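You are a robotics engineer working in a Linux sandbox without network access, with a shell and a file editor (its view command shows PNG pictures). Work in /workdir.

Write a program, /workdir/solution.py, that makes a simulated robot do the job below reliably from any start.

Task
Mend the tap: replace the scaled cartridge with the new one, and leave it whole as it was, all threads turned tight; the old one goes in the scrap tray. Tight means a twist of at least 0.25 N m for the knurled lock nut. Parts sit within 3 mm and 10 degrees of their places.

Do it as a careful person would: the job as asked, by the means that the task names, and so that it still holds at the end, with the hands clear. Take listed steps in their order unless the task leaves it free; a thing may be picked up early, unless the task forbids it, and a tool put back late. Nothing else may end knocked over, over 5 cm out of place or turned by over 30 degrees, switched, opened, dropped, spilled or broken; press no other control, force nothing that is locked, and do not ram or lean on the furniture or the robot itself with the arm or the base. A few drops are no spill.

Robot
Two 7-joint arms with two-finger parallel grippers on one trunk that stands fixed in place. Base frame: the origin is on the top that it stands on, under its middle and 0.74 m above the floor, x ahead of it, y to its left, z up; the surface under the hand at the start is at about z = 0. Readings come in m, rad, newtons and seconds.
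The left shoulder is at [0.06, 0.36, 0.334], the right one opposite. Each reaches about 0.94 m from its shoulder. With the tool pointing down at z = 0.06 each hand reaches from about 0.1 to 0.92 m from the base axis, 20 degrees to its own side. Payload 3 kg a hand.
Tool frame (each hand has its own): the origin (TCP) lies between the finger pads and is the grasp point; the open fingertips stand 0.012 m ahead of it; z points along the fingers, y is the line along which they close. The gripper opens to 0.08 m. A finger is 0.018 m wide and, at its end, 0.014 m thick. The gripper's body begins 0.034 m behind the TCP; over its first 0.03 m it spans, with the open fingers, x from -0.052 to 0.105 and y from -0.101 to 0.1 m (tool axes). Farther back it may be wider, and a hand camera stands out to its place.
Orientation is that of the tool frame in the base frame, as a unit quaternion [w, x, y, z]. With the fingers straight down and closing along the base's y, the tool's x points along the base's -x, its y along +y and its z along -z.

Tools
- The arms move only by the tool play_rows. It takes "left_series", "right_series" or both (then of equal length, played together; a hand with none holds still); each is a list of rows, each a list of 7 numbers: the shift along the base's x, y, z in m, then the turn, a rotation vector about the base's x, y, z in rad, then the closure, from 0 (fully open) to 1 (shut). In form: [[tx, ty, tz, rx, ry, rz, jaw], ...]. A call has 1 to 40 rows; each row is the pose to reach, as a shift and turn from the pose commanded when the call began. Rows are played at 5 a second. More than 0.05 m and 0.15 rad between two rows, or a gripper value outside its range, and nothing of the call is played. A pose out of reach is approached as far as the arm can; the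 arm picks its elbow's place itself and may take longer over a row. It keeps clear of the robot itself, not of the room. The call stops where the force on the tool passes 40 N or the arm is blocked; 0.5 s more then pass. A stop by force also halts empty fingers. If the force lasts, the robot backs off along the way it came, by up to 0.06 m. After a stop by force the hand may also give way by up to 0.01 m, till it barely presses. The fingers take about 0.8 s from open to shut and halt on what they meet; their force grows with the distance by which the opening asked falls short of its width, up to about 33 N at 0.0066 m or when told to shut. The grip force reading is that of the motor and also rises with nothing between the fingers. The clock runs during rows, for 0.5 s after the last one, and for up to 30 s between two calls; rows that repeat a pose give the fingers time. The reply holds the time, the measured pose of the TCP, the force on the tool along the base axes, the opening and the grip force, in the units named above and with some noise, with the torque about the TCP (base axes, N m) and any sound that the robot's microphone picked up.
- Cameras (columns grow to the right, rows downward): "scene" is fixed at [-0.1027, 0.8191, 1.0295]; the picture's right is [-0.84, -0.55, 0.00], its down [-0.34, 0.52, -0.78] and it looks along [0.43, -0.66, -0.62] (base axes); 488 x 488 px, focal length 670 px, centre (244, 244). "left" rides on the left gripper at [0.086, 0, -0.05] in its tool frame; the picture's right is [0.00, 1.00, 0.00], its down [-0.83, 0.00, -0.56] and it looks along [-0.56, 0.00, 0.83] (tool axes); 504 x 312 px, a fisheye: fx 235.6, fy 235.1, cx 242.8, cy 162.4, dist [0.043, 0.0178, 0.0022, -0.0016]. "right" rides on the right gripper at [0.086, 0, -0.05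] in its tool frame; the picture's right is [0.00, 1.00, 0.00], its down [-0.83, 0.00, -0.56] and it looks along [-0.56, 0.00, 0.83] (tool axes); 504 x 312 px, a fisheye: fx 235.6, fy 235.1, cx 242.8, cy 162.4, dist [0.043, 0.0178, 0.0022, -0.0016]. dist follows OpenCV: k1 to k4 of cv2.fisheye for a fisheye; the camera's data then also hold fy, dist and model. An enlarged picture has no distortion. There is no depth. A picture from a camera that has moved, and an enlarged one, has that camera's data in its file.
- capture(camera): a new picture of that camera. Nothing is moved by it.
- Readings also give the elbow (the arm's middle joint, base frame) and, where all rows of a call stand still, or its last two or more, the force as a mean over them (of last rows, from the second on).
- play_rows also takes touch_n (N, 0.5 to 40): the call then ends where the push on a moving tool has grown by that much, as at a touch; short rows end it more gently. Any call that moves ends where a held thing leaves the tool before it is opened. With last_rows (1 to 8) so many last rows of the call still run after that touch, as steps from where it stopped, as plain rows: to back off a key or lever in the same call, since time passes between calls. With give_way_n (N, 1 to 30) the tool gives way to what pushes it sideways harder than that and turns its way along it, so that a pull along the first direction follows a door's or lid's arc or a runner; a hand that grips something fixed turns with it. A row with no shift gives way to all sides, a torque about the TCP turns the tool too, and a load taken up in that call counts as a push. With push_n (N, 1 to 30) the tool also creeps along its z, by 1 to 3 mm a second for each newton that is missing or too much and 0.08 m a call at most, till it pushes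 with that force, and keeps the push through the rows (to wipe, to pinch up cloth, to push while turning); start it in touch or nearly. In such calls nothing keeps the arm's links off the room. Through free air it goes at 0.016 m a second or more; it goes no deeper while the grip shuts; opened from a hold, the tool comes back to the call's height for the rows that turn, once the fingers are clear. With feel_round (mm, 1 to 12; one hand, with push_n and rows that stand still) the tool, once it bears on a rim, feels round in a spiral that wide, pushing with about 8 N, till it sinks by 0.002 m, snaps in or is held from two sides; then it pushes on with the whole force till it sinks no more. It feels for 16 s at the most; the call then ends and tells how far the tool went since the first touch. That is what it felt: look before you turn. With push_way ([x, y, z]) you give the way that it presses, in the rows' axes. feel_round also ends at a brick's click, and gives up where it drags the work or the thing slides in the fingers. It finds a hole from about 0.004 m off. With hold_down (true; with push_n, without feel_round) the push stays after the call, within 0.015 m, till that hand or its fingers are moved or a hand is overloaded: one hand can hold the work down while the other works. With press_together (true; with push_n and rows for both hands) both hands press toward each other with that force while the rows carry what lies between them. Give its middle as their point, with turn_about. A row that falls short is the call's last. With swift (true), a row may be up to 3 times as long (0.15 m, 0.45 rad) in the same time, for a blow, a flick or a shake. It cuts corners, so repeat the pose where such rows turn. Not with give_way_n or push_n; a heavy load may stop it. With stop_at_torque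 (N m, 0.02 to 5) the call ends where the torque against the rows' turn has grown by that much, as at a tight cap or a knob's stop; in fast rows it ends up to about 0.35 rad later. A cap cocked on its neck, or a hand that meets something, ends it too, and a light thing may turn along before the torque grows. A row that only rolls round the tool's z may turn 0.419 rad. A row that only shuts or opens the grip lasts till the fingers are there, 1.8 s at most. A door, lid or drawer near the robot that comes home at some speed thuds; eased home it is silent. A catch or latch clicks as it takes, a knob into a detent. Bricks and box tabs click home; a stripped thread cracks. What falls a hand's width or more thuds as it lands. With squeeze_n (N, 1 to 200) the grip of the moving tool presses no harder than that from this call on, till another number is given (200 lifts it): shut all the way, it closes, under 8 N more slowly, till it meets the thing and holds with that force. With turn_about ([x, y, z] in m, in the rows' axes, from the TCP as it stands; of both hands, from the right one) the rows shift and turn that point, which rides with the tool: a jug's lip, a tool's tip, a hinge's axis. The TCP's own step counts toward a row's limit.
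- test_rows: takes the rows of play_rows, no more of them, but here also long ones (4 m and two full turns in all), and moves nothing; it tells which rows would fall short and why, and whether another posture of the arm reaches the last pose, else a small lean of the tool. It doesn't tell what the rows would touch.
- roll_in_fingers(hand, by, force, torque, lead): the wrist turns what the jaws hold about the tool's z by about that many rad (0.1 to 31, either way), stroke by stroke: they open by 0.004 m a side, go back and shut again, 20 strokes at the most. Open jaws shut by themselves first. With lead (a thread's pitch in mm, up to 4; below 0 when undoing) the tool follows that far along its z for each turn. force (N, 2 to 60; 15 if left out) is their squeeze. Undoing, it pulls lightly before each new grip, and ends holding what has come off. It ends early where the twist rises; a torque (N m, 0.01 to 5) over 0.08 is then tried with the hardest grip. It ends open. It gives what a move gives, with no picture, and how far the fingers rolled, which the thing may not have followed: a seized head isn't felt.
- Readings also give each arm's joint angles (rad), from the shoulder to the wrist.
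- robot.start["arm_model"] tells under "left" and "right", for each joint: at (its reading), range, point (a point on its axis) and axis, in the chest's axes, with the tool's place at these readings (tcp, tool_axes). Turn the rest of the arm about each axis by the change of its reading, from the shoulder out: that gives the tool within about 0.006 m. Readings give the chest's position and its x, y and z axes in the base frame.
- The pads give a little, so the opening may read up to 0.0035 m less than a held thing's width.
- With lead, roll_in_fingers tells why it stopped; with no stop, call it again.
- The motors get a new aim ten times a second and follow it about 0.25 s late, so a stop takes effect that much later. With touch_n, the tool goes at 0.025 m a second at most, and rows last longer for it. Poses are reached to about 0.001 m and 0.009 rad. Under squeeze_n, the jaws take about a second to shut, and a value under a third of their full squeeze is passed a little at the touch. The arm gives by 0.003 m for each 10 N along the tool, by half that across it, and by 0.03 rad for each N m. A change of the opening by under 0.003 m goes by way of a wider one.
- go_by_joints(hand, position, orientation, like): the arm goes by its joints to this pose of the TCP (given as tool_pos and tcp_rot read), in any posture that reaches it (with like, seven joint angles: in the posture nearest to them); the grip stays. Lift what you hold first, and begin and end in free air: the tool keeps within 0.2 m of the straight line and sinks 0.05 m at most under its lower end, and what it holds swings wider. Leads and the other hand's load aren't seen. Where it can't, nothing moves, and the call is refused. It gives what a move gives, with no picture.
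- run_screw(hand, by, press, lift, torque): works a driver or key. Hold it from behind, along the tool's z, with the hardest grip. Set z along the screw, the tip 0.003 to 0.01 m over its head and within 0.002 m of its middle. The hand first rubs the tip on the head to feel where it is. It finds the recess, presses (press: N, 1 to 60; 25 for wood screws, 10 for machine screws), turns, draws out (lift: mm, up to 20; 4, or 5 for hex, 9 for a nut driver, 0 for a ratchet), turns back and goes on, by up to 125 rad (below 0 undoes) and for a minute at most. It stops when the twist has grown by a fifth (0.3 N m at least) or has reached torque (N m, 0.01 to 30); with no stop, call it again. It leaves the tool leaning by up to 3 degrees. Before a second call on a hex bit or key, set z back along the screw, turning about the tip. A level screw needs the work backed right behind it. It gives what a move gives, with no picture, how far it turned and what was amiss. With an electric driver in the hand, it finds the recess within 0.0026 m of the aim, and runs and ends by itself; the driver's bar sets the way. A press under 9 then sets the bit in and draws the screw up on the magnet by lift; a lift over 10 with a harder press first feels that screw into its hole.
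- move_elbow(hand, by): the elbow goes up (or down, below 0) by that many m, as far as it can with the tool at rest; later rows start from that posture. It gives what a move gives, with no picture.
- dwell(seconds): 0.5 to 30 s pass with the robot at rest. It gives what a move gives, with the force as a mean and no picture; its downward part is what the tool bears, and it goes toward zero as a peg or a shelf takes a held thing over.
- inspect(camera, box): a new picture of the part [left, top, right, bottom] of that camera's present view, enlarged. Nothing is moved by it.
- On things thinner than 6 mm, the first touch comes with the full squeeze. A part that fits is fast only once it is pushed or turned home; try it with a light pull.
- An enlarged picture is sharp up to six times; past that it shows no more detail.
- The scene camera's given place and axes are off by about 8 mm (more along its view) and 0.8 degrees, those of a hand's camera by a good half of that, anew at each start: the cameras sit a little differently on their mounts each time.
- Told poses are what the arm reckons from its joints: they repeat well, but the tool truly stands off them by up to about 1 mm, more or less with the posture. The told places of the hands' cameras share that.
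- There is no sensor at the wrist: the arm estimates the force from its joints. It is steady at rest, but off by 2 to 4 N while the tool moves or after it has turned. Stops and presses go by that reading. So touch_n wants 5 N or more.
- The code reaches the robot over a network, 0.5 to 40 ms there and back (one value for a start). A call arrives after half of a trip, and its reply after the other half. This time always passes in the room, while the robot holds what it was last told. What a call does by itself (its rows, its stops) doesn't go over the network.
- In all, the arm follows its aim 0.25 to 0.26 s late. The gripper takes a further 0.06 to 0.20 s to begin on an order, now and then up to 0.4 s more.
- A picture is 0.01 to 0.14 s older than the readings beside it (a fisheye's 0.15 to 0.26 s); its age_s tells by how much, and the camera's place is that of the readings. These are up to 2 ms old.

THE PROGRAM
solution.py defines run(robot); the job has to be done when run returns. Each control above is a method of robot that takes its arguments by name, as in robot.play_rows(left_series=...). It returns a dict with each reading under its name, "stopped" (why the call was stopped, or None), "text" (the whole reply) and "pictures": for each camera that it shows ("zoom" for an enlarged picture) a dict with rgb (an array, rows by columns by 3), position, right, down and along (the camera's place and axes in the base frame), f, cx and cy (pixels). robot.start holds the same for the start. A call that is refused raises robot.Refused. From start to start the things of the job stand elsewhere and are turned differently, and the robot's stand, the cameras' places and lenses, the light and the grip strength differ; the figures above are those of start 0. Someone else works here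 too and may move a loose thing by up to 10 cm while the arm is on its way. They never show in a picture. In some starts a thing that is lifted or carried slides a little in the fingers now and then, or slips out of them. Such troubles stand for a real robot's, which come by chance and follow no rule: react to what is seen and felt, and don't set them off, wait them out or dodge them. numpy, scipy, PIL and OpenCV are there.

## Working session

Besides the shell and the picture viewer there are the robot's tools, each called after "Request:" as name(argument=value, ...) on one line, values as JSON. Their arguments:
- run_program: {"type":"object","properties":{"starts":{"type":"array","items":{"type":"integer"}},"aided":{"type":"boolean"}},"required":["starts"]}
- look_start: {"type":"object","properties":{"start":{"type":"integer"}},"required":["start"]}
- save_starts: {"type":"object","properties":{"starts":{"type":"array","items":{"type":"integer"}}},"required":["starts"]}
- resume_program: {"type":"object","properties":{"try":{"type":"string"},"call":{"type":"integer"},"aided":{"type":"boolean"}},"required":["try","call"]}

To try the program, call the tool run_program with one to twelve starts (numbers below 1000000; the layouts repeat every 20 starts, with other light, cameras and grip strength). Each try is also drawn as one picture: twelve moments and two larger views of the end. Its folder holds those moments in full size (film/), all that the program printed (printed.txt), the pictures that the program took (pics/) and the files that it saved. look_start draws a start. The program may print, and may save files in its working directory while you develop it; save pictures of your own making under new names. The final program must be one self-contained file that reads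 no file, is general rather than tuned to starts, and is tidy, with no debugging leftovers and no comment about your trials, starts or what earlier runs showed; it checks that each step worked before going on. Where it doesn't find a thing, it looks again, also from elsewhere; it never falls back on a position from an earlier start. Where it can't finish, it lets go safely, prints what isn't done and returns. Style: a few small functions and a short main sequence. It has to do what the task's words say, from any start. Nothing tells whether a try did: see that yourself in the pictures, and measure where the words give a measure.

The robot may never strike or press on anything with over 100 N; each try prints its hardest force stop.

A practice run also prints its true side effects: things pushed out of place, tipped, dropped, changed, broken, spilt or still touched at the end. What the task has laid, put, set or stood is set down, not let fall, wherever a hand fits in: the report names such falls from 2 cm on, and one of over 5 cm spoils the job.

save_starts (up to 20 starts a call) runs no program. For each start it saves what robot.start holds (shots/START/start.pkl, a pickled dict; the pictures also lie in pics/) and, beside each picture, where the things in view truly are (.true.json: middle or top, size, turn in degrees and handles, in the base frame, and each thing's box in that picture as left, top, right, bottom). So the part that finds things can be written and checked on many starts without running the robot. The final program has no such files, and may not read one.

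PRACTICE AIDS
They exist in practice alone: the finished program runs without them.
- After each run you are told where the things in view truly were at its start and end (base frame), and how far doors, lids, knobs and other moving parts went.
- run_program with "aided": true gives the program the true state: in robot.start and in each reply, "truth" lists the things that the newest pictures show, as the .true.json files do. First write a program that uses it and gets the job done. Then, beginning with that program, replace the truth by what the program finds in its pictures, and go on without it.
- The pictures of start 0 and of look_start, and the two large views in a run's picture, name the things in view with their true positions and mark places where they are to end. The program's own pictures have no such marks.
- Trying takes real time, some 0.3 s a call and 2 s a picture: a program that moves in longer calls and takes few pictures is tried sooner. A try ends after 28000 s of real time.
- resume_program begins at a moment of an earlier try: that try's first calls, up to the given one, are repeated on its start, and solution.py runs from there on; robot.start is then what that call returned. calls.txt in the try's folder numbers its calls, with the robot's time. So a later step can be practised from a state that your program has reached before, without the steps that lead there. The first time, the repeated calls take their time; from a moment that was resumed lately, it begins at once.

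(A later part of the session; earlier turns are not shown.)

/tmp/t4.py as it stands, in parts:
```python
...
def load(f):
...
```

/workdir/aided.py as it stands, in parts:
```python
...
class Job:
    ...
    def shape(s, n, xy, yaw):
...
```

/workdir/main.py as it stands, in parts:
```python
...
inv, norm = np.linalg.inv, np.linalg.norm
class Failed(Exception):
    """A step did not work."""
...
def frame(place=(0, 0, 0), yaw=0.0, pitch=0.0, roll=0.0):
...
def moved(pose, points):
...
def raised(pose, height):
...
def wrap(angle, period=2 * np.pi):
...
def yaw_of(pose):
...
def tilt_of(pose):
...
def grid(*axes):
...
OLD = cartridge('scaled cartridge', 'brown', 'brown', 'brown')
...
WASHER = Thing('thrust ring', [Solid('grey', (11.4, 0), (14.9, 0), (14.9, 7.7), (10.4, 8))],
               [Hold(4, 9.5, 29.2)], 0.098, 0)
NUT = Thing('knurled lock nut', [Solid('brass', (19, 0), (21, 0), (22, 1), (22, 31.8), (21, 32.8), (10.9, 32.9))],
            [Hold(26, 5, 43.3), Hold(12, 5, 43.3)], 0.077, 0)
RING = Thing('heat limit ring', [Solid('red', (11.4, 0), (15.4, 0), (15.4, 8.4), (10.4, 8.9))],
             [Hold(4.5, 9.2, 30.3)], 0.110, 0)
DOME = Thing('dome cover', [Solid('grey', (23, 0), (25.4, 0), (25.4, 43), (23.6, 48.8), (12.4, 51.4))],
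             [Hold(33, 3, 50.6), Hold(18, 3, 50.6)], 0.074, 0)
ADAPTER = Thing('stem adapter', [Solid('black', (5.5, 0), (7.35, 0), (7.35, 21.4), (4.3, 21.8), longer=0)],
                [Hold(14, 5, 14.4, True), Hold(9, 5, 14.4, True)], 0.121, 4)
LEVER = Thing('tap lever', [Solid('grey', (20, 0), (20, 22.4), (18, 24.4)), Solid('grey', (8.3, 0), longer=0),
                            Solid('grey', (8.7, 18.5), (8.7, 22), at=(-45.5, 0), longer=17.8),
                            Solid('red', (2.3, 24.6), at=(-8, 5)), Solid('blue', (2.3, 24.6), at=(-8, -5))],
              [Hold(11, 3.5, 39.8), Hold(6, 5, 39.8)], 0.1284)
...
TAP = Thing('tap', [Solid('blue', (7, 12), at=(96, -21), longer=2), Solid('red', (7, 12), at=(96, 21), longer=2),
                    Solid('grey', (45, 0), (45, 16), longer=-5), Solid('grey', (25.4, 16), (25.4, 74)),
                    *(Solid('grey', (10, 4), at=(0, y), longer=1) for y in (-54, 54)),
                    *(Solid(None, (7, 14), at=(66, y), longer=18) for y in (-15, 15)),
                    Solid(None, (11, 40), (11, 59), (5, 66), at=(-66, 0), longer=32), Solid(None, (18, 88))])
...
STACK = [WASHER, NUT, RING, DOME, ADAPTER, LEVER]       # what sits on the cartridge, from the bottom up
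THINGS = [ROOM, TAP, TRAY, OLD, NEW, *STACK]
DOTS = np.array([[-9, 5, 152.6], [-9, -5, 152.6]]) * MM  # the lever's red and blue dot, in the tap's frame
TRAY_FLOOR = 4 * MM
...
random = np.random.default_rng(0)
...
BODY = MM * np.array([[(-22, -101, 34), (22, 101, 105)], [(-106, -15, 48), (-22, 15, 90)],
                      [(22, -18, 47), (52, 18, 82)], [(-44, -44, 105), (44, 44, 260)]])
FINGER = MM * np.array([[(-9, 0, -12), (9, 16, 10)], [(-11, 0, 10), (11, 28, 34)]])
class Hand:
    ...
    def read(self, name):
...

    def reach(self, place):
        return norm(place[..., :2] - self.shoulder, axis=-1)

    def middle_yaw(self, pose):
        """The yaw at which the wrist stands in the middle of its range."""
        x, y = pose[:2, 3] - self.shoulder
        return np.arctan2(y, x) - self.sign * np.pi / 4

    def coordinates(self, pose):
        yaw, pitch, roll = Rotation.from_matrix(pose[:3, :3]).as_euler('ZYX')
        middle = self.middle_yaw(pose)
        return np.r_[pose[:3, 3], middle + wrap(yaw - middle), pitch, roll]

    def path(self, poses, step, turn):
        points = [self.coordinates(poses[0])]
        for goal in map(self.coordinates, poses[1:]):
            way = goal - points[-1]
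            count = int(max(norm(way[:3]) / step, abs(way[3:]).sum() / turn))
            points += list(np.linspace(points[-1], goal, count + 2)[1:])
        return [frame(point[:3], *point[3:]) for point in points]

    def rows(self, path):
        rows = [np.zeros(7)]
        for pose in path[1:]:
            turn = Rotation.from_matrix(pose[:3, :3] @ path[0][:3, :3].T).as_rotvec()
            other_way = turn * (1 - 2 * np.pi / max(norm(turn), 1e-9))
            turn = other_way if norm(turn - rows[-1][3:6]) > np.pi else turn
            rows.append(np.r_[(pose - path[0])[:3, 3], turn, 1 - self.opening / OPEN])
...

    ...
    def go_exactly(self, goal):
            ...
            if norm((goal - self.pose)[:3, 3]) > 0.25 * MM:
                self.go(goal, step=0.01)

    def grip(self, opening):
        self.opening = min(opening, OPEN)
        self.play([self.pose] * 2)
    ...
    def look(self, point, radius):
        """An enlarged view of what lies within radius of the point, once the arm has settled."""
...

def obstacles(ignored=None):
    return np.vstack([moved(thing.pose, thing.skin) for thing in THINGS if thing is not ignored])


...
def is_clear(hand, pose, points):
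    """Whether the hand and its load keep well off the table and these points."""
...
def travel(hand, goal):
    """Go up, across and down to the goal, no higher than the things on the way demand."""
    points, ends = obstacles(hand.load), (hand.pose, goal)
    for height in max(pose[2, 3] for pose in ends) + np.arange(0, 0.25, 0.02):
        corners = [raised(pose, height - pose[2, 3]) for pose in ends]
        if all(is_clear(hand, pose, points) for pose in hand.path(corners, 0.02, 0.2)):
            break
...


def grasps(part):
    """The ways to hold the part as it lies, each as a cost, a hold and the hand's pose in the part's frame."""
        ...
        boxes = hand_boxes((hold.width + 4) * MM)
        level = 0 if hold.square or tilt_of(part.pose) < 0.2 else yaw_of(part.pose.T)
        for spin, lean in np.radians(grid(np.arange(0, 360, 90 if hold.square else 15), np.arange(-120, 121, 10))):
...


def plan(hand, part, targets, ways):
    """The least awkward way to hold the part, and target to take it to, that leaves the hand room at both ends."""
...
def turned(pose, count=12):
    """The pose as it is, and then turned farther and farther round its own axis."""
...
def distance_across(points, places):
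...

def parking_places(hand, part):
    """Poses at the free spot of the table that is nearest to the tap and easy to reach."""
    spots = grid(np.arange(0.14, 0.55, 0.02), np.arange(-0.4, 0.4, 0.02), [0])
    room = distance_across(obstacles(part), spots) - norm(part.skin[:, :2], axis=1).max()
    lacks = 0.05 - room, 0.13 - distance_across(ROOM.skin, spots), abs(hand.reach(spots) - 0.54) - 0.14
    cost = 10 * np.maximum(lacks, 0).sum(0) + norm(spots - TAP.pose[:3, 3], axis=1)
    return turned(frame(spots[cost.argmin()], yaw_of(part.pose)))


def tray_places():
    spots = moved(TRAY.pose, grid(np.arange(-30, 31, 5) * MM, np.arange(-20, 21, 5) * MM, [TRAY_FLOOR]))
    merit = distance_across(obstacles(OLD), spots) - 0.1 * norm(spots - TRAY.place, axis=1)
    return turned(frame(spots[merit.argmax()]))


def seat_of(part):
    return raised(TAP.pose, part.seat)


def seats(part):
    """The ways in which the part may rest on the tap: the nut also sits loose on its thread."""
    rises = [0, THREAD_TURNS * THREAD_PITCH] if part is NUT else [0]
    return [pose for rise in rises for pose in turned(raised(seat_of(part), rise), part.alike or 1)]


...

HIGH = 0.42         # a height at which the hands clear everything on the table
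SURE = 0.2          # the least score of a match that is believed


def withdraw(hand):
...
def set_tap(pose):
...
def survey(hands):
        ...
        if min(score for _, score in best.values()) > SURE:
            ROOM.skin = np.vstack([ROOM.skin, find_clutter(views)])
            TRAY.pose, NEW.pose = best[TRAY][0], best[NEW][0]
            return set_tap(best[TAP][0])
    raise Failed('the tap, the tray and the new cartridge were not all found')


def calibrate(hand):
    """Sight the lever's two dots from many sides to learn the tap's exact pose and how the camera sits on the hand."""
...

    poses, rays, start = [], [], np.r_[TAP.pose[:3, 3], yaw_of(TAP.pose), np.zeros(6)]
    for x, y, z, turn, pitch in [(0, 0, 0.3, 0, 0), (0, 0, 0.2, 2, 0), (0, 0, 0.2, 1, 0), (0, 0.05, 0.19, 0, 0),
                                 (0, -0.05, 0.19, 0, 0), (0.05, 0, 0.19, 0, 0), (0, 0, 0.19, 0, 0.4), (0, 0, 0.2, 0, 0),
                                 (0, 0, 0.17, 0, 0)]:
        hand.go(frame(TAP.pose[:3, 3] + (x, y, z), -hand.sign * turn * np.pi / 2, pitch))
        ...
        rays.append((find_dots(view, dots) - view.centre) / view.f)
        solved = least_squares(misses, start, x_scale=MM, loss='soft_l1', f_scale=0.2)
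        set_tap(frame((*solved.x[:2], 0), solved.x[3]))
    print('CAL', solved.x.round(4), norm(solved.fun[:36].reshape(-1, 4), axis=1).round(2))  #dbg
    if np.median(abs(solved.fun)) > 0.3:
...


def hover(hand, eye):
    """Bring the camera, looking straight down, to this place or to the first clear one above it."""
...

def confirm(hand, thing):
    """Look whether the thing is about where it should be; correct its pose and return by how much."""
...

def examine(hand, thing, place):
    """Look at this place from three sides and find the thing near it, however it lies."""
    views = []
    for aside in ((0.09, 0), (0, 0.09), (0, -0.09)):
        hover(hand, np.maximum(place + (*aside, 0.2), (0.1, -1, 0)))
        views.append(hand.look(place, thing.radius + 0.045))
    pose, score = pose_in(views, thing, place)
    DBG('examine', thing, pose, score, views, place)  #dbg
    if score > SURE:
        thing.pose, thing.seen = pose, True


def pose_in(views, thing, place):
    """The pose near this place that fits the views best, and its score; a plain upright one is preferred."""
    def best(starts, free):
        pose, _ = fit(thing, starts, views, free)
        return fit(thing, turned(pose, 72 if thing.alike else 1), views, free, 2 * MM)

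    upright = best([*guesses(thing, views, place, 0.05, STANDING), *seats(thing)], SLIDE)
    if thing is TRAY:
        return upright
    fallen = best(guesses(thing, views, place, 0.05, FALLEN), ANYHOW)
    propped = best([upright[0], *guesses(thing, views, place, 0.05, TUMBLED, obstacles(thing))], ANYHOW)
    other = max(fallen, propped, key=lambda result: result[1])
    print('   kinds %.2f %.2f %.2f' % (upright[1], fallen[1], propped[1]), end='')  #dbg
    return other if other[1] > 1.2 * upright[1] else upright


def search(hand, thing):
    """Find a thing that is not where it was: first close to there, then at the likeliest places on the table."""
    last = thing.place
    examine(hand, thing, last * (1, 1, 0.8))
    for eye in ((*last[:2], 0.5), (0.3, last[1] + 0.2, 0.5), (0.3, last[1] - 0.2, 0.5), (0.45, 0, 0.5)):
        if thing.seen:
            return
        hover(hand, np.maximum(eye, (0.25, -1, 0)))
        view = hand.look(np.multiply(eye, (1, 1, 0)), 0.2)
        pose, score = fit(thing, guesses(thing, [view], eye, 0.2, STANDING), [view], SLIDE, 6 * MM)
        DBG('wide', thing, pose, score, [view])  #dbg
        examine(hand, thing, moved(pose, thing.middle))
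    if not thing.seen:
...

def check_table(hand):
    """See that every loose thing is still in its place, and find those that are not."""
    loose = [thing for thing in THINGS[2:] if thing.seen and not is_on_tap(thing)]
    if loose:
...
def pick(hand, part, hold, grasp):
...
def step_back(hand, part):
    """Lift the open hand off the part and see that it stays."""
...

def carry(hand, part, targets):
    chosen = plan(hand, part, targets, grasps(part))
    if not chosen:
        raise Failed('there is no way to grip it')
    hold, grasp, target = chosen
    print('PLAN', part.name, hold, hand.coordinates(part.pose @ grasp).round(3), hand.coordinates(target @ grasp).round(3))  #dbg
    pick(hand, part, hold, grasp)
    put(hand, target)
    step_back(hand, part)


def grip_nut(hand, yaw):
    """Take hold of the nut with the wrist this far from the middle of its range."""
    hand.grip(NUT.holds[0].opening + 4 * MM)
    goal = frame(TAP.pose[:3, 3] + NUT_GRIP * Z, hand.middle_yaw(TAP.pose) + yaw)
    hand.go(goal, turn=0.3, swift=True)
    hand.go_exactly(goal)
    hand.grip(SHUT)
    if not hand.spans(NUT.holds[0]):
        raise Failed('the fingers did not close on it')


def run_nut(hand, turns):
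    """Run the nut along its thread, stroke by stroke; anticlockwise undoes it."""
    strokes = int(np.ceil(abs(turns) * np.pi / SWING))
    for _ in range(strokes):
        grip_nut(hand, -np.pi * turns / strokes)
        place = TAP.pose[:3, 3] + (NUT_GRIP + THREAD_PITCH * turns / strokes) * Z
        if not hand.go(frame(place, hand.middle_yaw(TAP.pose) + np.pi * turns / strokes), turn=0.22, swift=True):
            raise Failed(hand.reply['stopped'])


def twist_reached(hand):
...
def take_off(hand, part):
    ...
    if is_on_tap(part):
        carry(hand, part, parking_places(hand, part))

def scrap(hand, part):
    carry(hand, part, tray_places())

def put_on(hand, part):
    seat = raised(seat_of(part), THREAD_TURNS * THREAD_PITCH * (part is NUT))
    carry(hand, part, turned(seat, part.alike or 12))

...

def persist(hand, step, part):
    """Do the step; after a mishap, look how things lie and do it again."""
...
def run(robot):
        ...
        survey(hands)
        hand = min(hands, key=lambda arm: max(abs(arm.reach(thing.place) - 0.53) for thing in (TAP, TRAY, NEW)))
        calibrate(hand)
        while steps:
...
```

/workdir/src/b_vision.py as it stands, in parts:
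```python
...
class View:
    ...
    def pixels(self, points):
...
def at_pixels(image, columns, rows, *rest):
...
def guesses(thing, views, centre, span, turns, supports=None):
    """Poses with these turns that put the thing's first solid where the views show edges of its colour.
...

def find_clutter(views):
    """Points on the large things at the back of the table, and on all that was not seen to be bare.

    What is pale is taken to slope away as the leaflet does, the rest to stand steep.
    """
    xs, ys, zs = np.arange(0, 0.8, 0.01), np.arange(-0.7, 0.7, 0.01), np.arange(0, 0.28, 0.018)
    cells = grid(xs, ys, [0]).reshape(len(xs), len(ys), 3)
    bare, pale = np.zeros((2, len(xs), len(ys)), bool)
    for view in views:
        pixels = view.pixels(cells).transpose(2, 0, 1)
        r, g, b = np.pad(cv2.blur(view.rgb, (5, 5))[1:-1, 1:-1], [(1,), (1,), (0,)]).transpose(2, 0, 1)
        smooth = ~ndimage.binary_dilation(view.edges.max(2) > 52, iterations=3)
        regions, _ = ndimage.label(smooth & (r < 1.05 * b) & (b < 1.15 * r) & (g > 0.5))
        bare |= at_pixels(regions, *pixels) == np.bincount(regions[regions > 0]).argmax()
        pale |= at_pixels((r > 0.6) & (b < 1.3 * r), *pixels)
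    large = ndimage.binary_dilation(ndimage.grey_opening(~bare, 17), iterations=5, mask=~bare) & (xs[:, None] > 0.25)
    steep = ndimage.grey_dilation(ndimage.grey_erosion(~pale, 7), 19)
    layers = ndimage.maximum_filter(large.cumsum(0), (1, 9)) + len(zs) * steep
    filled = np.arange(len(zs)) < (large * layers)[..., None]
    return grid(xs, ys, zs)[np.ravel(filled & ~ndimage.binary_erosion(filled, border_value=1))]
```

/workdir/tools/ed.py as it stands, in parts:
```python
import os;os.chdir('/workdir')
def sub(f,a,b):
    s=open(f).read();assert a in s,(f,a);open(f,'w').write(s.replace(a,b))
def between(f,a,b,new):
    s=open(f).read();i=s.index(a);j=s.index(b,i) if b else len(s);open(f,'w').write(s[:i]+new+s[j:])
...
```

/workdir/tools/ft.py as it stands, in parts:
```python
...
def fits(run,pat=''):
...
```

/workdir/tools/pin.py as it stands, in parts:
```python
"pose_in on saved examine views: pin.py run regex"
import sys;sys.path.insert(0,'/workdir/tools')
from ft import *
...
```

View /tmp/m2.png

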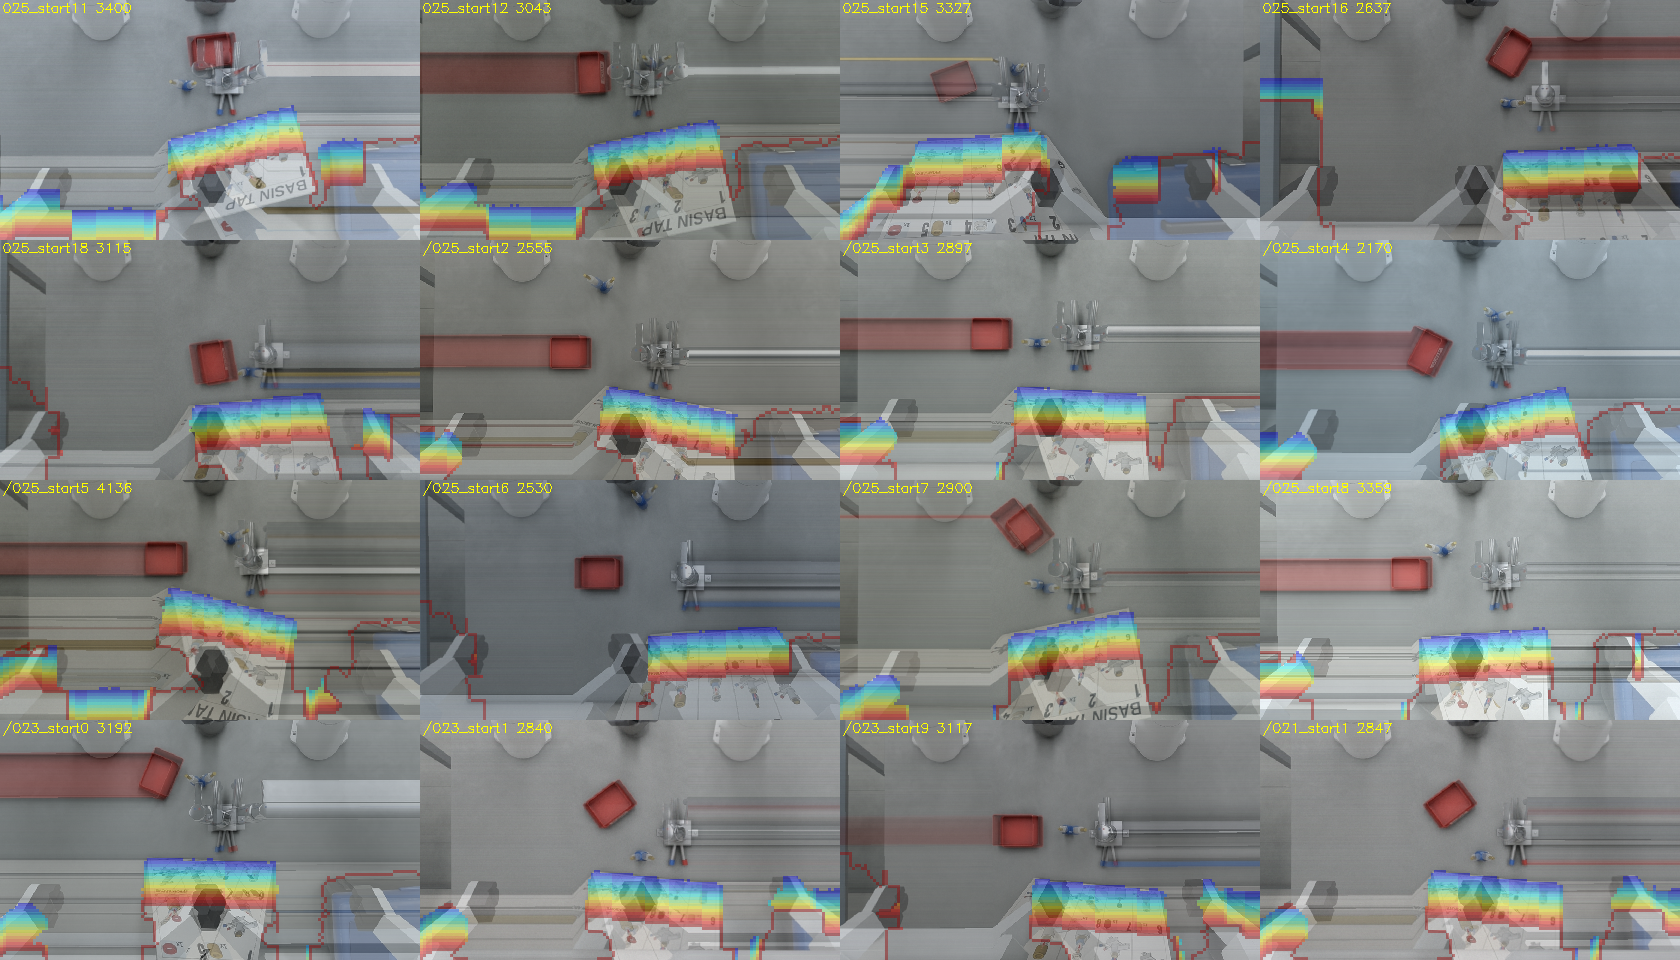

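View /tmp/m.png

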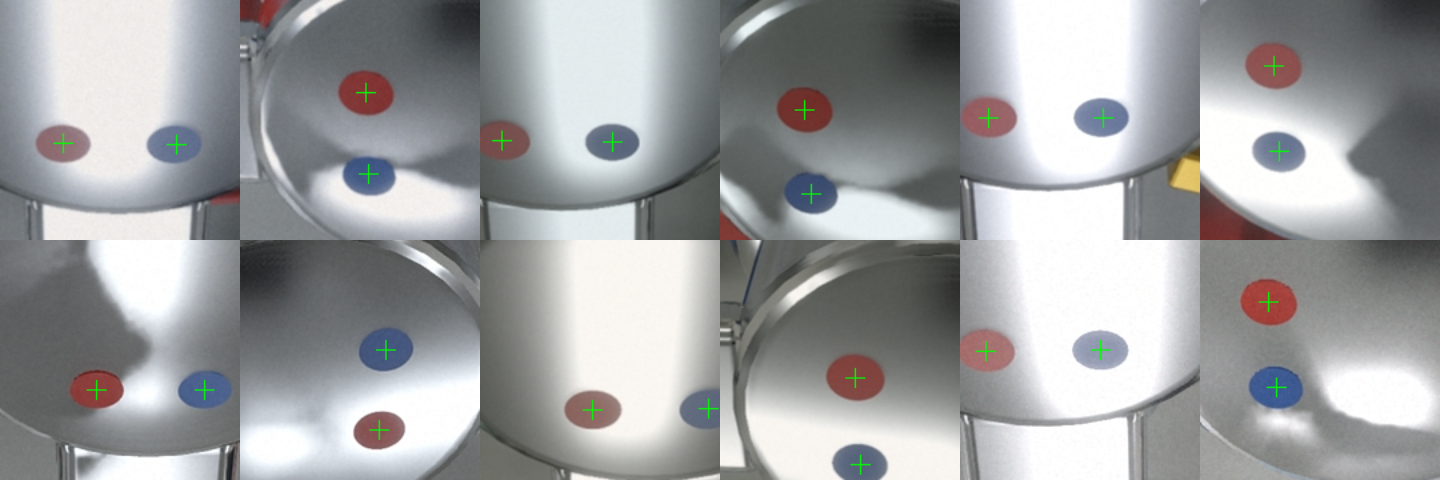

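```bash
cd /workdir && cat > /tmp/e2.py <<'E'
import sys;sys.path.insert(0,'/workdir/tools')
from ed import *
between(B,'def find_clutter','',r'''def find_clutter(views):
    """Points on the large things at the back of the table, and on all that was not seen to be bare.

    Right behind the tap they are taken to slope away, as the leaflet does; elsewhere to stand steep.
    """
    xs, ys, zs = np.arange(0, 0.8, 0.01), np.arange(-0.7, 0.7, 0.01), np.arange(0, 0.28, 0.018)
    cells = grid(xs, ys, [0]).reshape(len(xs), len(ys), 3)
    covered = np.ones(cells.shape[:2], bool)
    for view in views:
        r, g, b = cv2.blur(view.rgb, (5, 5)).transpose(2, 0, 1)
        smooth = ~ndimage.binary_dilation(view.edges.max(2) > 52, iterations=3)
        regions, _ = ndimage.label(smooth & (r < 1.05 * b) & (b < 1.15 * r) & (g > 0.5))
        regions[[0, -1]] = regions[:, [0, -1]] = 0
        covered &= at_pixels(regions, *view.pixels(cells).T).T != np.bincount(regions[regions > 0]).argmax()
    large = ndimage.binary_dilation(ndimage.grey_opening(covered, 17), iterations=5, mask=covered) & (xs[:, None] > 0.25)
    layers = ndimage.maximum_filter(large.cumsum(0), (1, 9)) + len(zs) * (norm(cells - TAP.place, axis=2) > 0.31)
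    filled = np.arange(len(zs)) < (large * layers)[..., None]
    return grid(xs, ys, zs)[np.ravel(filled & ~ndimage.binary_erosion(filled))]
''')
between(C,'    def reach(self','    def rows(',r'''    def reach(self, place):
        return norm(place[..., :2] - self.shoulder, axis=-1)

    def bearing(self, pose):
        return np.arctan2(*(pose[:2, 3] - self.shoulder)[::-1])

    def middle_yaw(self, pose):
        """The yaw at which the wrist stands in the middle of its range."""
        return self.bearing(pose) - self.sign * np.pi / 4

    def coordinates(self, pose):
        yaw, pitch, roll = Rotation.from_matrix(pose[:3, :3]).as_euler('ZYX')
        middle = self.middle_yaw(pose)
        return np.array([self.reach(pose[:3, 3]), self.bearing(pose), pose[2, 3], middle + wrap(yaw - middle), pitch, roll])

    def path(self, poses, step, turn):
        """Closely spaced poses that lead through these, in arcs round the shoulder."""
        points = [self.coordinates(poses[0])]
        for goal in map(self.coordinates, poses[1:]):
            way = goal - points[-1]
            way[1] *= max(goal[0], points[-1][0])
            count = int(max(norm(way[:3]) / step, abs(way[3:]).sum() / turn))
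            points += list(np.linspace(points[-1], goal, count + 2)[1:])
        return [frame((*self.shoulder + reach * np.array([np.cos(bearing), np.sin(bearing)]), z), *angles)
                for reach, bearing, z, *angles in points]

''')
sub(C,'''                self.go(goal, step=0.01)
''','''                self.go(goal, step=0.01)
        if norm((goal - self.pose)[:3, 3]) > 2.5 * MM:
            raise Failed('the hand did not get to its place')
''')
sub(C,'(-44, -44, 105), (44, 44, 260)','(-50, -50, 105), (50, 50, 260)')
sub(D,'def obstacles','''HIGH = 0.42         # a height at which the hands clear everything on the table


def obstacles''')
sub(E,'''HIGH = 0.42         # a height at which the hands clear everything on the table
SURE = 0.2          # the least score of a match that is believed
''','''LIKELY = 0.2        # the least score of a match that is believed
CERTAIN = 0.3       # the score at which a search ends
''')
sub(D,'''    for height in max(pose[2, 3] for pose in ends) + np.arange(0, 0.25, 0.02):
''','''    for height in [*np.arange(max(pose[2, 3] for pose in ends), HIGH, 0.02), HIGH]:
''')
between(D,'def parking_places','def seat_of',r'''def parking_places(hand, part):
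    """Upright poses at the free spot of the table that is nearest to the tap and easy to reach."""
    spots = grid(np.arange(0.14, 0.55, 0.02), np.arange(-0.4, 0.4, 0.02), [0])
    room = distance_across(obstacles(part), spots) - norm(part.skin[:, :2], axis=1).max()
    lacks = 0.05 - room, 0.13 - distance_across(ROOM.skin, spots), abs(hand.reach(spots) - 0.54) - 0.14
    cost = 10 * np.maximum(lacks, 0).sum(0) + norm(spots - TAP.pose[:3, 3], axis=1)
    if not is_upright(part):
        cost -= 5 * np.minimum(room, 0.13)      # a leaning hand needs more room
    return turned(frame(spots[cost.argmin()], yaw_of(part.pose)))


def on_its_side(part, poses):
    lying = [pose @ frame(roll=roll) for pose in poses for roll in (-np.pi / 2, np.pi / 2)]
    return [raised(pose, -moved(pose, part.skin)[:, 2].min()) for pose in lying]


def tray_places(hand):
    spots = moved(TRAY.pose, grid(np.arange(-30, 31, 5) * MM, np.arange(-20, 21, 5) * MM, [TRAY_FLOOR]))
    merit = np.minimum(distance_across(obstacles(OLD), spots), 0.035) - 0.1 * norm(spots - TRAY.place, axis=1)
    merit += np.minimum(hand.reach(spots), 0.32) + np.minimum(distance_across(ROOM.skin, spots), 0.07)
    return turned(frame(spots[merit.argmax()]))


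''')
open(D,'a').write('''

def is_upright(part):
    return tilt_of(part.pose) < 0.2
''')
sub(D,'hold.square or tilt_of(part.pose) < 0.2','hold.square or is_upright(part)')
sub(E,'''            ROOM.skin = np.vstack([ROOM.skin, find_clutter(views)])
            TRAY.pose, NEW.pose = best[TRAY][0], best[NEW][0]
            return set_tap(best[TAP][0])
''','''            set_tap(best[TAP][0])
            TRAY.pose, NEW.pose = best[TRAY][0], best[NEW][0]
            ROOM.skin = np.vstack([ROOM.skin, find_clutter(views)])
            return
''')
sub(E,'''[(0, 0, 0.3, 0, 0), (0, 0, 0.2, 2, 0), (0, 0, 0.2, 1, 0), (0, 0.05, 0.19, 0, 0),
                                 (0, -0.05, 0.19, 0, 0), (0.05, 0, 0.19, 0, 0), (0, 0, 0.19, 0, 0.4), (0, 0, 0.2, 0, 0),
                                 (0, 0, 0.17, 0, 0)]''','''[(0, 0, 0.3, 0, 0), (0, 0, 0.2, 0, 0), (0, 0, 0.2, 1, 0), (0, 0, 0.2, 2, 0),
                                 (0, 0, 0.18, 1.6, 0), (0, 0.05, 0.19, 0, 0), (0, -0.05, 0.19, 0, 0),
                                 (0.05, 0, 0.19, 0, 0), (0, 0, 0.19, 0, 0.4), (0, 0, 0.17, 0, 0)]''')
sub(E,'''        solved = least_squares(misses, start, x_scale=MM, loss='soft_l1', f_scale=0.2)
''','''        rough = least_squares(misses, start, x_scale=MM, loss='soft_l1', f_scale=0.2)
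        solved = least_squares(misses, rough.x, x_scale=MM, loss='cauchy', f_scale=0.3)
''')
sub(E,'solved.fun[:36]','solved.fun[:40]')
between(E,'def hover','def confirm',r'''def hover(hand, eye, pitch=STRAIGHT_DOWN):
    """Bring the camera to this place, or as near to it as the arm's reach and the things below allow."""
    hand.opening, points = OPEN, obstacles()
    goal = frame(np.maximum(eye, (0.12, -1, 0)), 0, pitch) @ frame(-CAMERA[:3, 3])
    reach = hand.reach(goal[:3, 3])
    goal[:2, 3] = hand.shoulder + (goal[:2, 3] - hand.shoulder) * np.clip(reach, 0.3, 0.66) / reach
    goals = [raised(goal, height - goal[2, 3]) for height in [*np.arange(goal[2, 3], HIGH, 0.02), HIGH]]
    travel(hand, next((pose for pose in goals if is_clear(hand, raised(pose, -0.03), points)), goals[-1]))


''')
between(E,'def examine','def check_table',r'''def examine(hand, thing, place):
    """Look at this place from three sides for the thing, however it lies; its likeliest pose there, and the score."""
    views = []
    for aside in ((0.02, 0.09), (-0.09, 0), (0.02, -0.09)):
        hover(hand, place + (*aside, 0.2), 0.4)
        views.append(hand.look(place, thing.radius + 0.045))
    pose, score = pose_in(views, thing, place)
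    DBG('examine', thing, pose, score, views, place)  #dbg
    return pose, score


def is_possible(thing, poses):
    """Whether the thing may be at these poses: not inside the tap, nor where another part is."""
    middles = poses[..., :3, :3] @ thing.middle + poses[..., :3, 3]
    parts = [part.pose[:3, 3] for part in PARTS if part.seen and part is not thing]
    beside = distance_across(np.array([TAP.pose[:3, 3], *parts]), middles) > 0.02
    return beside | (middles[..., 2] > thing.seat + thing.middle[2] - 6 * MM)


def pose_in(views, thing, place):
    """The pose near this place that fits the views best, and its score; a plain upright one is preferred."""
    def best(free, *starts):
        starts = np.vstack(starts)
        pose, _ = fit(thing, starts[is_possible(thing, starts)], views, free)
        pose, score = fit(thing, turned(pose, 72 if thing.alike else 1), views, free, 2 * MM)
        return raised(pose, -moved(pose, thing.skin)[:, 2].min(initial=0)), score * is_possible(thing, pose)

    upright = best(SLIDE, seats(thing), guesses(thing, views, place, 0.05, STANDING))
    if thing is TRAY:
        return upright
    fallen = best(ANYHOW, guesses(thing, views, place, 0.05, FALLEN))
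    propped = best(ANYHOW, seats(thing), [upright[0]], guesses(thing, views, place, 0.05, TUMBLED, obstacles(thing)))
    pose, score = max(fallen, propped, key=lambda result: result[1])
    print('   kinds %.2f %.2f %.2f' % (upright[1], fallen[1], propped[1]), end='')  #dbg
    if thing in REVERSIBLE and tilt_of(pose) > 2:
        pose = pose @ frame(2 * thing.middle, roll=np.pi)
    return (pose, score) if score > 1.2 * upright[1] else upright


def spot(hand, thing, centre):
    """Look from above at the free table round this centre; the place of what is most like the thing, and its score."""
    hover(hand, (centre[0] + 0.08, centre[1], 0.42))
    view = hand.look(centre, 0.2)
    poses = np.vstack([guesses(thing, [view], centre, 0.2, turns) for turns in (STANDING, FALLEN)])
    free = distance_across(obstacles(thing), poses[:, :3, :3] @ thing.middle + poses[:, :3, 3]) > 8 * MM
    pose, score = fit(thing, [thing.pose, *poses[free]], [view], SLIDE, 6 * MM)
    DBG('wide', thing, pose, score, [view])  #dbg
    return moved(pose, thing.middle), score


def likely_places(hand, thing):
    """Where to look for a lost thing: where it was, then wherever something like it shows, then round the tap."""
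    last, doubtful = thing.place, []
    yield last * (1, 1, 0.8)
    tiles = sorted(grid((0.17, 0.4), (-0.45, -0.15, 0.15, 0.45), [0]), key=lambda tile: norm(tile - last))
    for centre in [last * (1, 1, 0), *tiles]:
        place, score = spot(hand, thing, centre)
        if score > (LIKELY + CERTAIN) / 2:
            yield place
        else:
            doubtful.append((score, place))
    yield from moved(TAP.pose, grid((-0.05, 0.05), (-0.05, 0.05), [0.02]))
    yield from [place for _, place in sorted(doubtful, key=lambda sighting: -sighting[0])[:3]]


def search(hand, thing):
    """Find a thing that is not where it was."""
    best, highest = None, LIKELY
    for place in likely_places(hand, thing):
        pose, score = examine(hand, thing, place)
        if score > highest:
            best, highest = pose, score
        if highest > CERTAIN:
            break
    if best is None:
        raise Failed(f'the {thing.name} was not found')
    thing.pose, thing.seen = best, True


''')
sub(A,'''THINGS = [ROOM, TAP, TRAY, OLD, NEW, *STACK]
''','''REVERSIBLE = [WASHER, RING, ADAPTER]                    # what fits either way up
PARTS = [OLD, NEW, *STACK]
THINGS = [ROOM, TAP, TRAY, *PARTS]
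''')
between(F,'def carry','def grip_nut',r'''def carry(hand, part, targets):
    """Take the part to one of the targets, if there is a way to."""
    chosen = plan(hand, part, targets, grasps(part))
    if chosen:
        hold, grasp, target = chosen
        print('PLAN', part.name, hold, [np.r_[p[:3, 3], hand.coordinates(p)[3:]].round(3) for p in (part.pose @ grasp, target @ grasp)])  #dbg
        pick(hand, part, hold, grasp)
        put(hand, target)
        step_back(hand, part)
    return bool(chosen)


def park(hand, part):
    """Stand the part on a free spot of the table, if need be by way of laying it on its side."""
    for _ in range(2):
        places = parking_places(hand, part)
        if carry(hand, part, places):
            return
        carry(hand, part, on_its_side(part, places))
    raise Failed('there is no way to grip it')


def deliver(hand, part, targets):
    """Take the part to one of the targets; stand it somewhere handier first if it lies or stands awkwardly."""
    for _ in range(2):
        if is_upright(part) and carry(hand, part, targets):
            return
        park(hand, part)
    raise Failed('there is no way to take it to its place')


''')
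sub(F,'carry(hand, part, parking_places(hand, part))','park(hand, part)')
sub(F,'carry(hand, part, tray_places())','deliver(hand, part, tray_places(hand))')
sub(F,'carry(hand, part, turned(seat','deliver(hand, part, turned(seat')
sub(F,'''        hand = min(hands, key=lambda arm: max(abs(arm.reach(thing.place) - 0.53) for thing in (TAP, TRAY, NEW)))
''','''        hand = min(hands, key=awkwardness)
''')
sub(F,'''def persist(''','''def awkwardness(hand):
    """How far the work is from the middle of this hand's reach; the tap counts most."""
    return max(abs(hand.reach(thing.pose[:3, 3]) - 0.53) + 0.03 * (thing is TAP) for thing in (TAP, TRAY, NEW))


def persist(''')
for f in (E,F):
    s=open(f).read().replace('SURE','LIKELY').replace('THINGS[2:]','(TRAY, *PARTS)');open(f,'w').write(s)
E
python3 /tmp/e2.py && cat > /tmp/t11.py <<'E'
import json,glob,numpy as np
for s in range(20):
    T={}
    for f in glob.glob(f'/workdir/shots/{s}/pics/*.true.json')+glob.glob(f'/workdir/shots/{s}/*.true.json'):
        j=json.load(open(f));j=j if isinstance(j,list) else j.get('things',j)
        for t in j: T[t['name']]=t
    P=[np.array(T[n]['centre'][:2]) if n in T else np.array([np.nan]*2) for n in('dome cover','scrap tray','new cartridge')]
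    print(s,*[p.round(3) for p in P],'L',np.round([np.hypot(*(p-(.06,.36))) for p in P],2),'R',np.round([np.hypot(*(p-(.06,-.36))) for p in P],2))
E
python3 /tmp/t11.py; cat tools/pin.py
```

```text
0 [0.325 0.05 ] [nan nan] [ 0.208 -0.03 ] L [0.41  nan 0.42] R [0.49  nan 0.36]
1 [0.375 0.15 ] [ 0.284 -0.076] [0.449 0.026] L [0.38 0.49 0.51] R [0.6  0.36 0.55]
2 [0.375 0.1  ] [ 0.365 -0.2  ] [ 0.153 -0.087] L [0.41 0.64 0.46] R [0.56 0.34 0.29]
3 [0.325 0.1  ] [ 0.315 -0.2  ] [ 0.344 -0.043] L [0.37 0.62 0.49] R [0.53 0.3  0.43]
4 [0.375 0.1  ] [ 0.367 -0.142] [0.249 0.078] L [0.41 0.59 0.34] R [0.56 0.38 0.48]
5 [0.275 0.15 ] [nan nan] [0.199 0.069] L [0.3   nan 0.32] R [0.55  nan 0.45]
6 [0.325 0.2  ] [ 0.315 -0.1  ] [0.082 0.037] L [0.31 0.53 0.32] R [0.62 0.36 0.4 ]
7 [0.325 0.1  ] [nan nan] [ 0.352 -0.019] L [0.37  nan 0.48] R [0.53  nan 0.45]
8 [0.325 0.1  ] [ 0.315 -0.2  ] [ 0.24  -0.082] L [0.37 0.62 0.48] R [0.53 0.3  0.33]
9 [0.375 0.2  ] [ 0.365 -0.1  ] [0.364 0.067] L [0.35 0.55 0.42] R [0.64 0.4  0.52]
10 [0.375 0.15 ] [ 0.365 -0.15 ] [ 0.354 -0.041] L [0.38 0.59 0.5 ] R [0.6  0.37 0.43]
11 [0.275 0.05 ] [nan nan] [ 0.288 -0.081] L [0.38  nan 0.5 ] R [0.46  nan 0.36]
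12 [0.275 0.05 ] [ 0.243 -0.123] [0.21  0.083] L [0.38 0.52 0.32] R [0.46 0.3  0.47]
13 [0.375 0.15 ] [ 0.365 -0.15 ] [0.17 0.09] L [0.38 0.59 0.29] R [0.6  0.37 0.46]
14 [0.375 0.15 ] [nan nan] [0.272 0.109] L [0.38  nan 0.33] R [0.6   nan 0.51]
15 [ 0.325 -0.1  ] [ 0.269 -0.325] [ 0.23  -0.123] L [0.53 0.72 0.51] R [0.37 0.21 0.29]
16 [0.325 0.25 ] [nan nan] [0.338 0.123] L [0.29  nan 0.37] R [0.67  nan 0.56]
17 [0.325 0.1  ] [nan nan] [ 0.379 -0.026] L [0.37  nan 0.5 ] R [0.53  nan 0.46]
18 [0.375 0.2  ] [0.397 0.008] [0.428 0.124] L [0.35 0.49 0.44] R [0.64 0.5  0.61]
19 [0.375 0.15 ] [ 0.365 -0.15 ] [0.401 0.282] L [0.38 0.59 0.35] R [0.6  0.37 0.73]
"pose_in on saved examine views: pin.py run regex"
import sys;sys.path.insert(0,'/workdir/tools')
from ft import *
ims=[];lab=[];R={}
for d in fits(sys.argv[1],sys.argv[2]):
    if d['tag']!='examine':continue
    t=d['t'];P,sc=pose_in(d['V'],t,d['place']);q=d['q'];R[d['id']]=P
    print(' ',d['id'],t.name[:9],'%.2f'%sc,(moved(P,t.middle)-q['centre'])*1000,'tilt %.0f/%d'%(np.degrees(tilt_of(P)),q['tilt']))
    v=d['V'][1];u=np.clip(v.pixels(np.array(q['centre'])),150,354).astype(int);ims.append(draw(v,t,P)[u[1]-150:u[1]+150,u[0]-150:u[0]+150].copy());lab.append(d['id']+' %.2f'%sc)
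sheet(ims,lab,cols=6,size=260);pickle.dump(R,open('/tmp/pin_%s.pkl'%re.sub(r'\W','',sys.argv[2]),'wb'))
```

```bash
cd /workdir && grep -h "examine" runs/02[345]*/log.txt | grep -E "tray|new cart" | sed 's/.*examine//' | awk '{print $1,$3}' | sort | tr '\n' ' '; cat > /tmp/t12.py <<'E'
import sys;sys.path.insert(0,'/workdir/tools')
from ft import *
ims=[];lab=[]
for d in fits('025_start'+sys.argv[1],'examine'):
    if d['name'] in('scrap tray',):continue
    for t in (LEVER,DOME,ADAPTER,WASHER,NUT,OLD,RING):
        q=d['truth'].get(t.name)
        if t is d['t'] or (t in(LEVER,DOME,ADAPTER) and q and norm((q['centre']-d['place'])[:2])<.15):continue
        if random.random()<.6:continue
        P,sc=pose_in(d['V'],t,d['place']);print(' ',d['id'],d['name'][:9],'->',t.name[:9],'%.2f'%sc,(moved(P,t.middle)-TAP.pose[:3,3])*1000,'tilt %.0f'%np.degrees(tilt_of(P)),flush=True)
E
export OMP_NUM_THREADS=1 OPENBLAS_NUM_THREADS=1; (timeout 240 python3 /tmp/t12.py 15 > /tmp/o15 2>&1 &) ; sleep 2; timeout 240 python3 /tmp/t12.py 16 > /tmp/o16 2>&1; sleep 3; echo; cat /tmp/o15 /tmp/o16 | cut -c1-130
```

```text
new 0.08 new 0.28 new 0.31 new 0.34 new 0.35 new 0.35 new 0.38 new 0.38 new 0.39 new 0.40 new 0.42 new 0.45 scrap 0.24 scrap 0.24 scrap 0.25 scrap 0.28 scrap 0.30 scrap 0.31 scrap 0.32 scrap 0.32 scrap 0.34 
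   kinds 0.03 0.05 0.06  025/15:95 new cartr -> knurled l 0.06 [-107.7  -27.1   63.5] tilt 89
   kinds 0.00 0.35 0.32  025/15:126 tap lever -> stem adap 0.35 [-32.4  35.7  11.6] tilt 101
   kinds 0.00 0.00 0.01  025/15:183 tap lever -> knurled l 0.01 [ -40.6 -226.2   42.4] tilt 12
   kinds 0.05 0.23 0.25  025/15:183 tap lever -> heat limi 0.25 [ -24.4 -168.6   28.1] tilt 71
   kinds 0.04 0.00 0.07  025/15:214 stem adap -> heat limi 0.07 [  3.    0.1 118.2] tilt 25
   kinds 0.03 0.00 0.11  025/15:244 stem adap -> tap lever 0.11 [-271.1 -153.3   47.1] tilt 94
   kinds 0.05 0.16 0.18  025/15:244 stem adap -> thrust ri 0.18 [-241.9 -172.1   14.9] tilt 63
   kinds 0.00 0.00 0.00  025/15:244 stem adap -> heat limi 0.00 [  0.    0.  114.4] tilt 0
   kinds 0.00 0.15 0.13  025/15:275 dome cove -> tap lever 0.15 [46.6 -7.3 15.8] tilt 175
   kinds 0.10 0.29 0.26  025/15:275 dome cove -> thrust ri 0.29 [45.2 -8.1 15.1] tilt 87
   kinds 0.05 0.05 0.11  025/15:275 dome cove -> heat limi 0.11 [ 22.4   0.7 142.2] tilt 35
   kinds 0.00 0.00 0.00  025/15:341 heat limi -> dome cove 0.00 [ 0.   0.  99.7] tilt 0
   kinds 0.00 0.00 0.00  025/15:341 heat limi -> thrust ri 0.00 [  0.   0. 102.] tilt 0
   kinds 0.00 0.00 0.00  025/15:341 heat limi -> knurled l 0.00 [ 0.   0.  93.5] tilt 0
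   kinds 0.00 0.00 0.00  025/15:341 heat limi -> scaled ca 0.00 [ -1.4   0.  102.3] tilt 0
   kinds 0.00 0.14 0.10  025/15:459 thrust ri -> dome cove 0.14 [-36.4 -72.6  27.6] tilt 85
   kinds 0.08 0.24 0.23  025/15:459 thrust ri -> stem adap 0.24 [ -0.1 -59.2  11.3] tilt 76
   kinds 0.00 0.23 0.21  025/15:490 scaled ca -> dome cove 0.23 [13.9 19.3 28.4] tilt 102
   kinds 0.12 0.34 0.31  025/15:490 scaled ca -> stem adap 0.34 [-32.5  34.7  12.5] tilt 97
   kinds 0.03 0.00 0.10  025/15:522 scaled ca -> dome cove 0.10 [-34.7 194.7  29.1] tilt 104
   kinds 0.00 0.00 0.18  025/15:522 scaled ca -> thrust ri 0.18 [ -2.5 185.2  17.4] tilt 77
   kinds 0.00 0.00 0.00  025/15:522 scaled ca -> heat limi 0.00 [  0.    0.  114.4] tilt 0
   kinds 0.06 0.15 0.12  025/15:557 new cartr -> tap lever 0.15 [-187.2  -70.4   45.5] tilt 85
   kinds 0.03 0.04 0.04  025/16:67 new cartr -> knurled l 0.04 [   0.5 -107.4   55.8] tilt 104
   kinds 0.16 0.37 0.36  025/16:106 tap lever -> stem adap 0.37 [ 1.4 52.8 19.1] tilt 87
   kinds 0.00 0.00 0.00  025/16:183 tap lever -> knurled l 0.00 [ 0.   0.  93.5] tilt 0
   kinds 0.00 0.05 0.05  025/16:183 tap lever -> heat limi 0.05 [ 25.1 289.8  14.3] tilt 47
   kinds 0.16 0.28 0.27  025/16:233 stem adap -> thrust ri 0.28 [43.7 28.  18.4] tilt 94
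   kinds 0.13 0.13 0.18  025/16:233 stem adap -> scaled ca 0.18 [  0.3  -0.8 103.6] tilt 2
   kinds 0.00 0.00 0.00  025/16:295 stem adap -> heat limi 0.00 [  0.    0.  114.4] tilt 0
   kinds 0.00 0.00 0.00  025/16:344 dome cove -> knurled l 0.00 [ 0.   0.  93.5] tilt 0
   kinds 0.08 0.00 0.00  025/16:400 heat limi -> tap lever 0.08 [ 56.7 -26.1  12.3] tilt 0
   kinds 0.23 0.10 0.24  025/16:400 heat limi -> knurled l 0.23 [ 0.3 -0.5 93.5] tilt 0
   kinds 0.13 0.00 0.14  025/16:400 heat limi -> scaled ca 0.13 [  0.6   1.2 102.3] tilt 0
   kinds 0.08 0.17 0.00  025/16:496 knurled l -> tap lever 0.17 [ 55.4 -21.9  46.4] tilt 87
   kinds 0.00 0.21 0.23  025/16:496 knurled l -> stem adap 0.23 [132.3   7.7  45. ] tilt 99
   kinds 0.00 0.00 0.00  025/16:568 thrust ri -> knurled l 0.00 [ 0.   0.  93.5] tilt 0
   kinds 0.00 0.00 0.00  025/16:568 thrust ri -> heat limi 0.00 [  0.    0.  114.4] tilt 0
   kinds 0.12 0.00 0.20  025/16:607 scaled ca -> tap lever 0.20 [27.9 13.3 45. ] tilt 89
   kinds 0.13 0.29 0.00  025/16:607 scaled ca -> dome cove 0.29 [13.6 17.8 25.6] tilt 90
   kinds 0.05 0.11 0.11  025/16:666 scaled ca -> heat limi 0.11 [189.5 248.1  16.8] tilt 95
   kinds 0.00 0.00 0.00  025/16:697 new cartr -> heat limi 0.00 [  34.6 -167.1    4.4] tilt 0
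```

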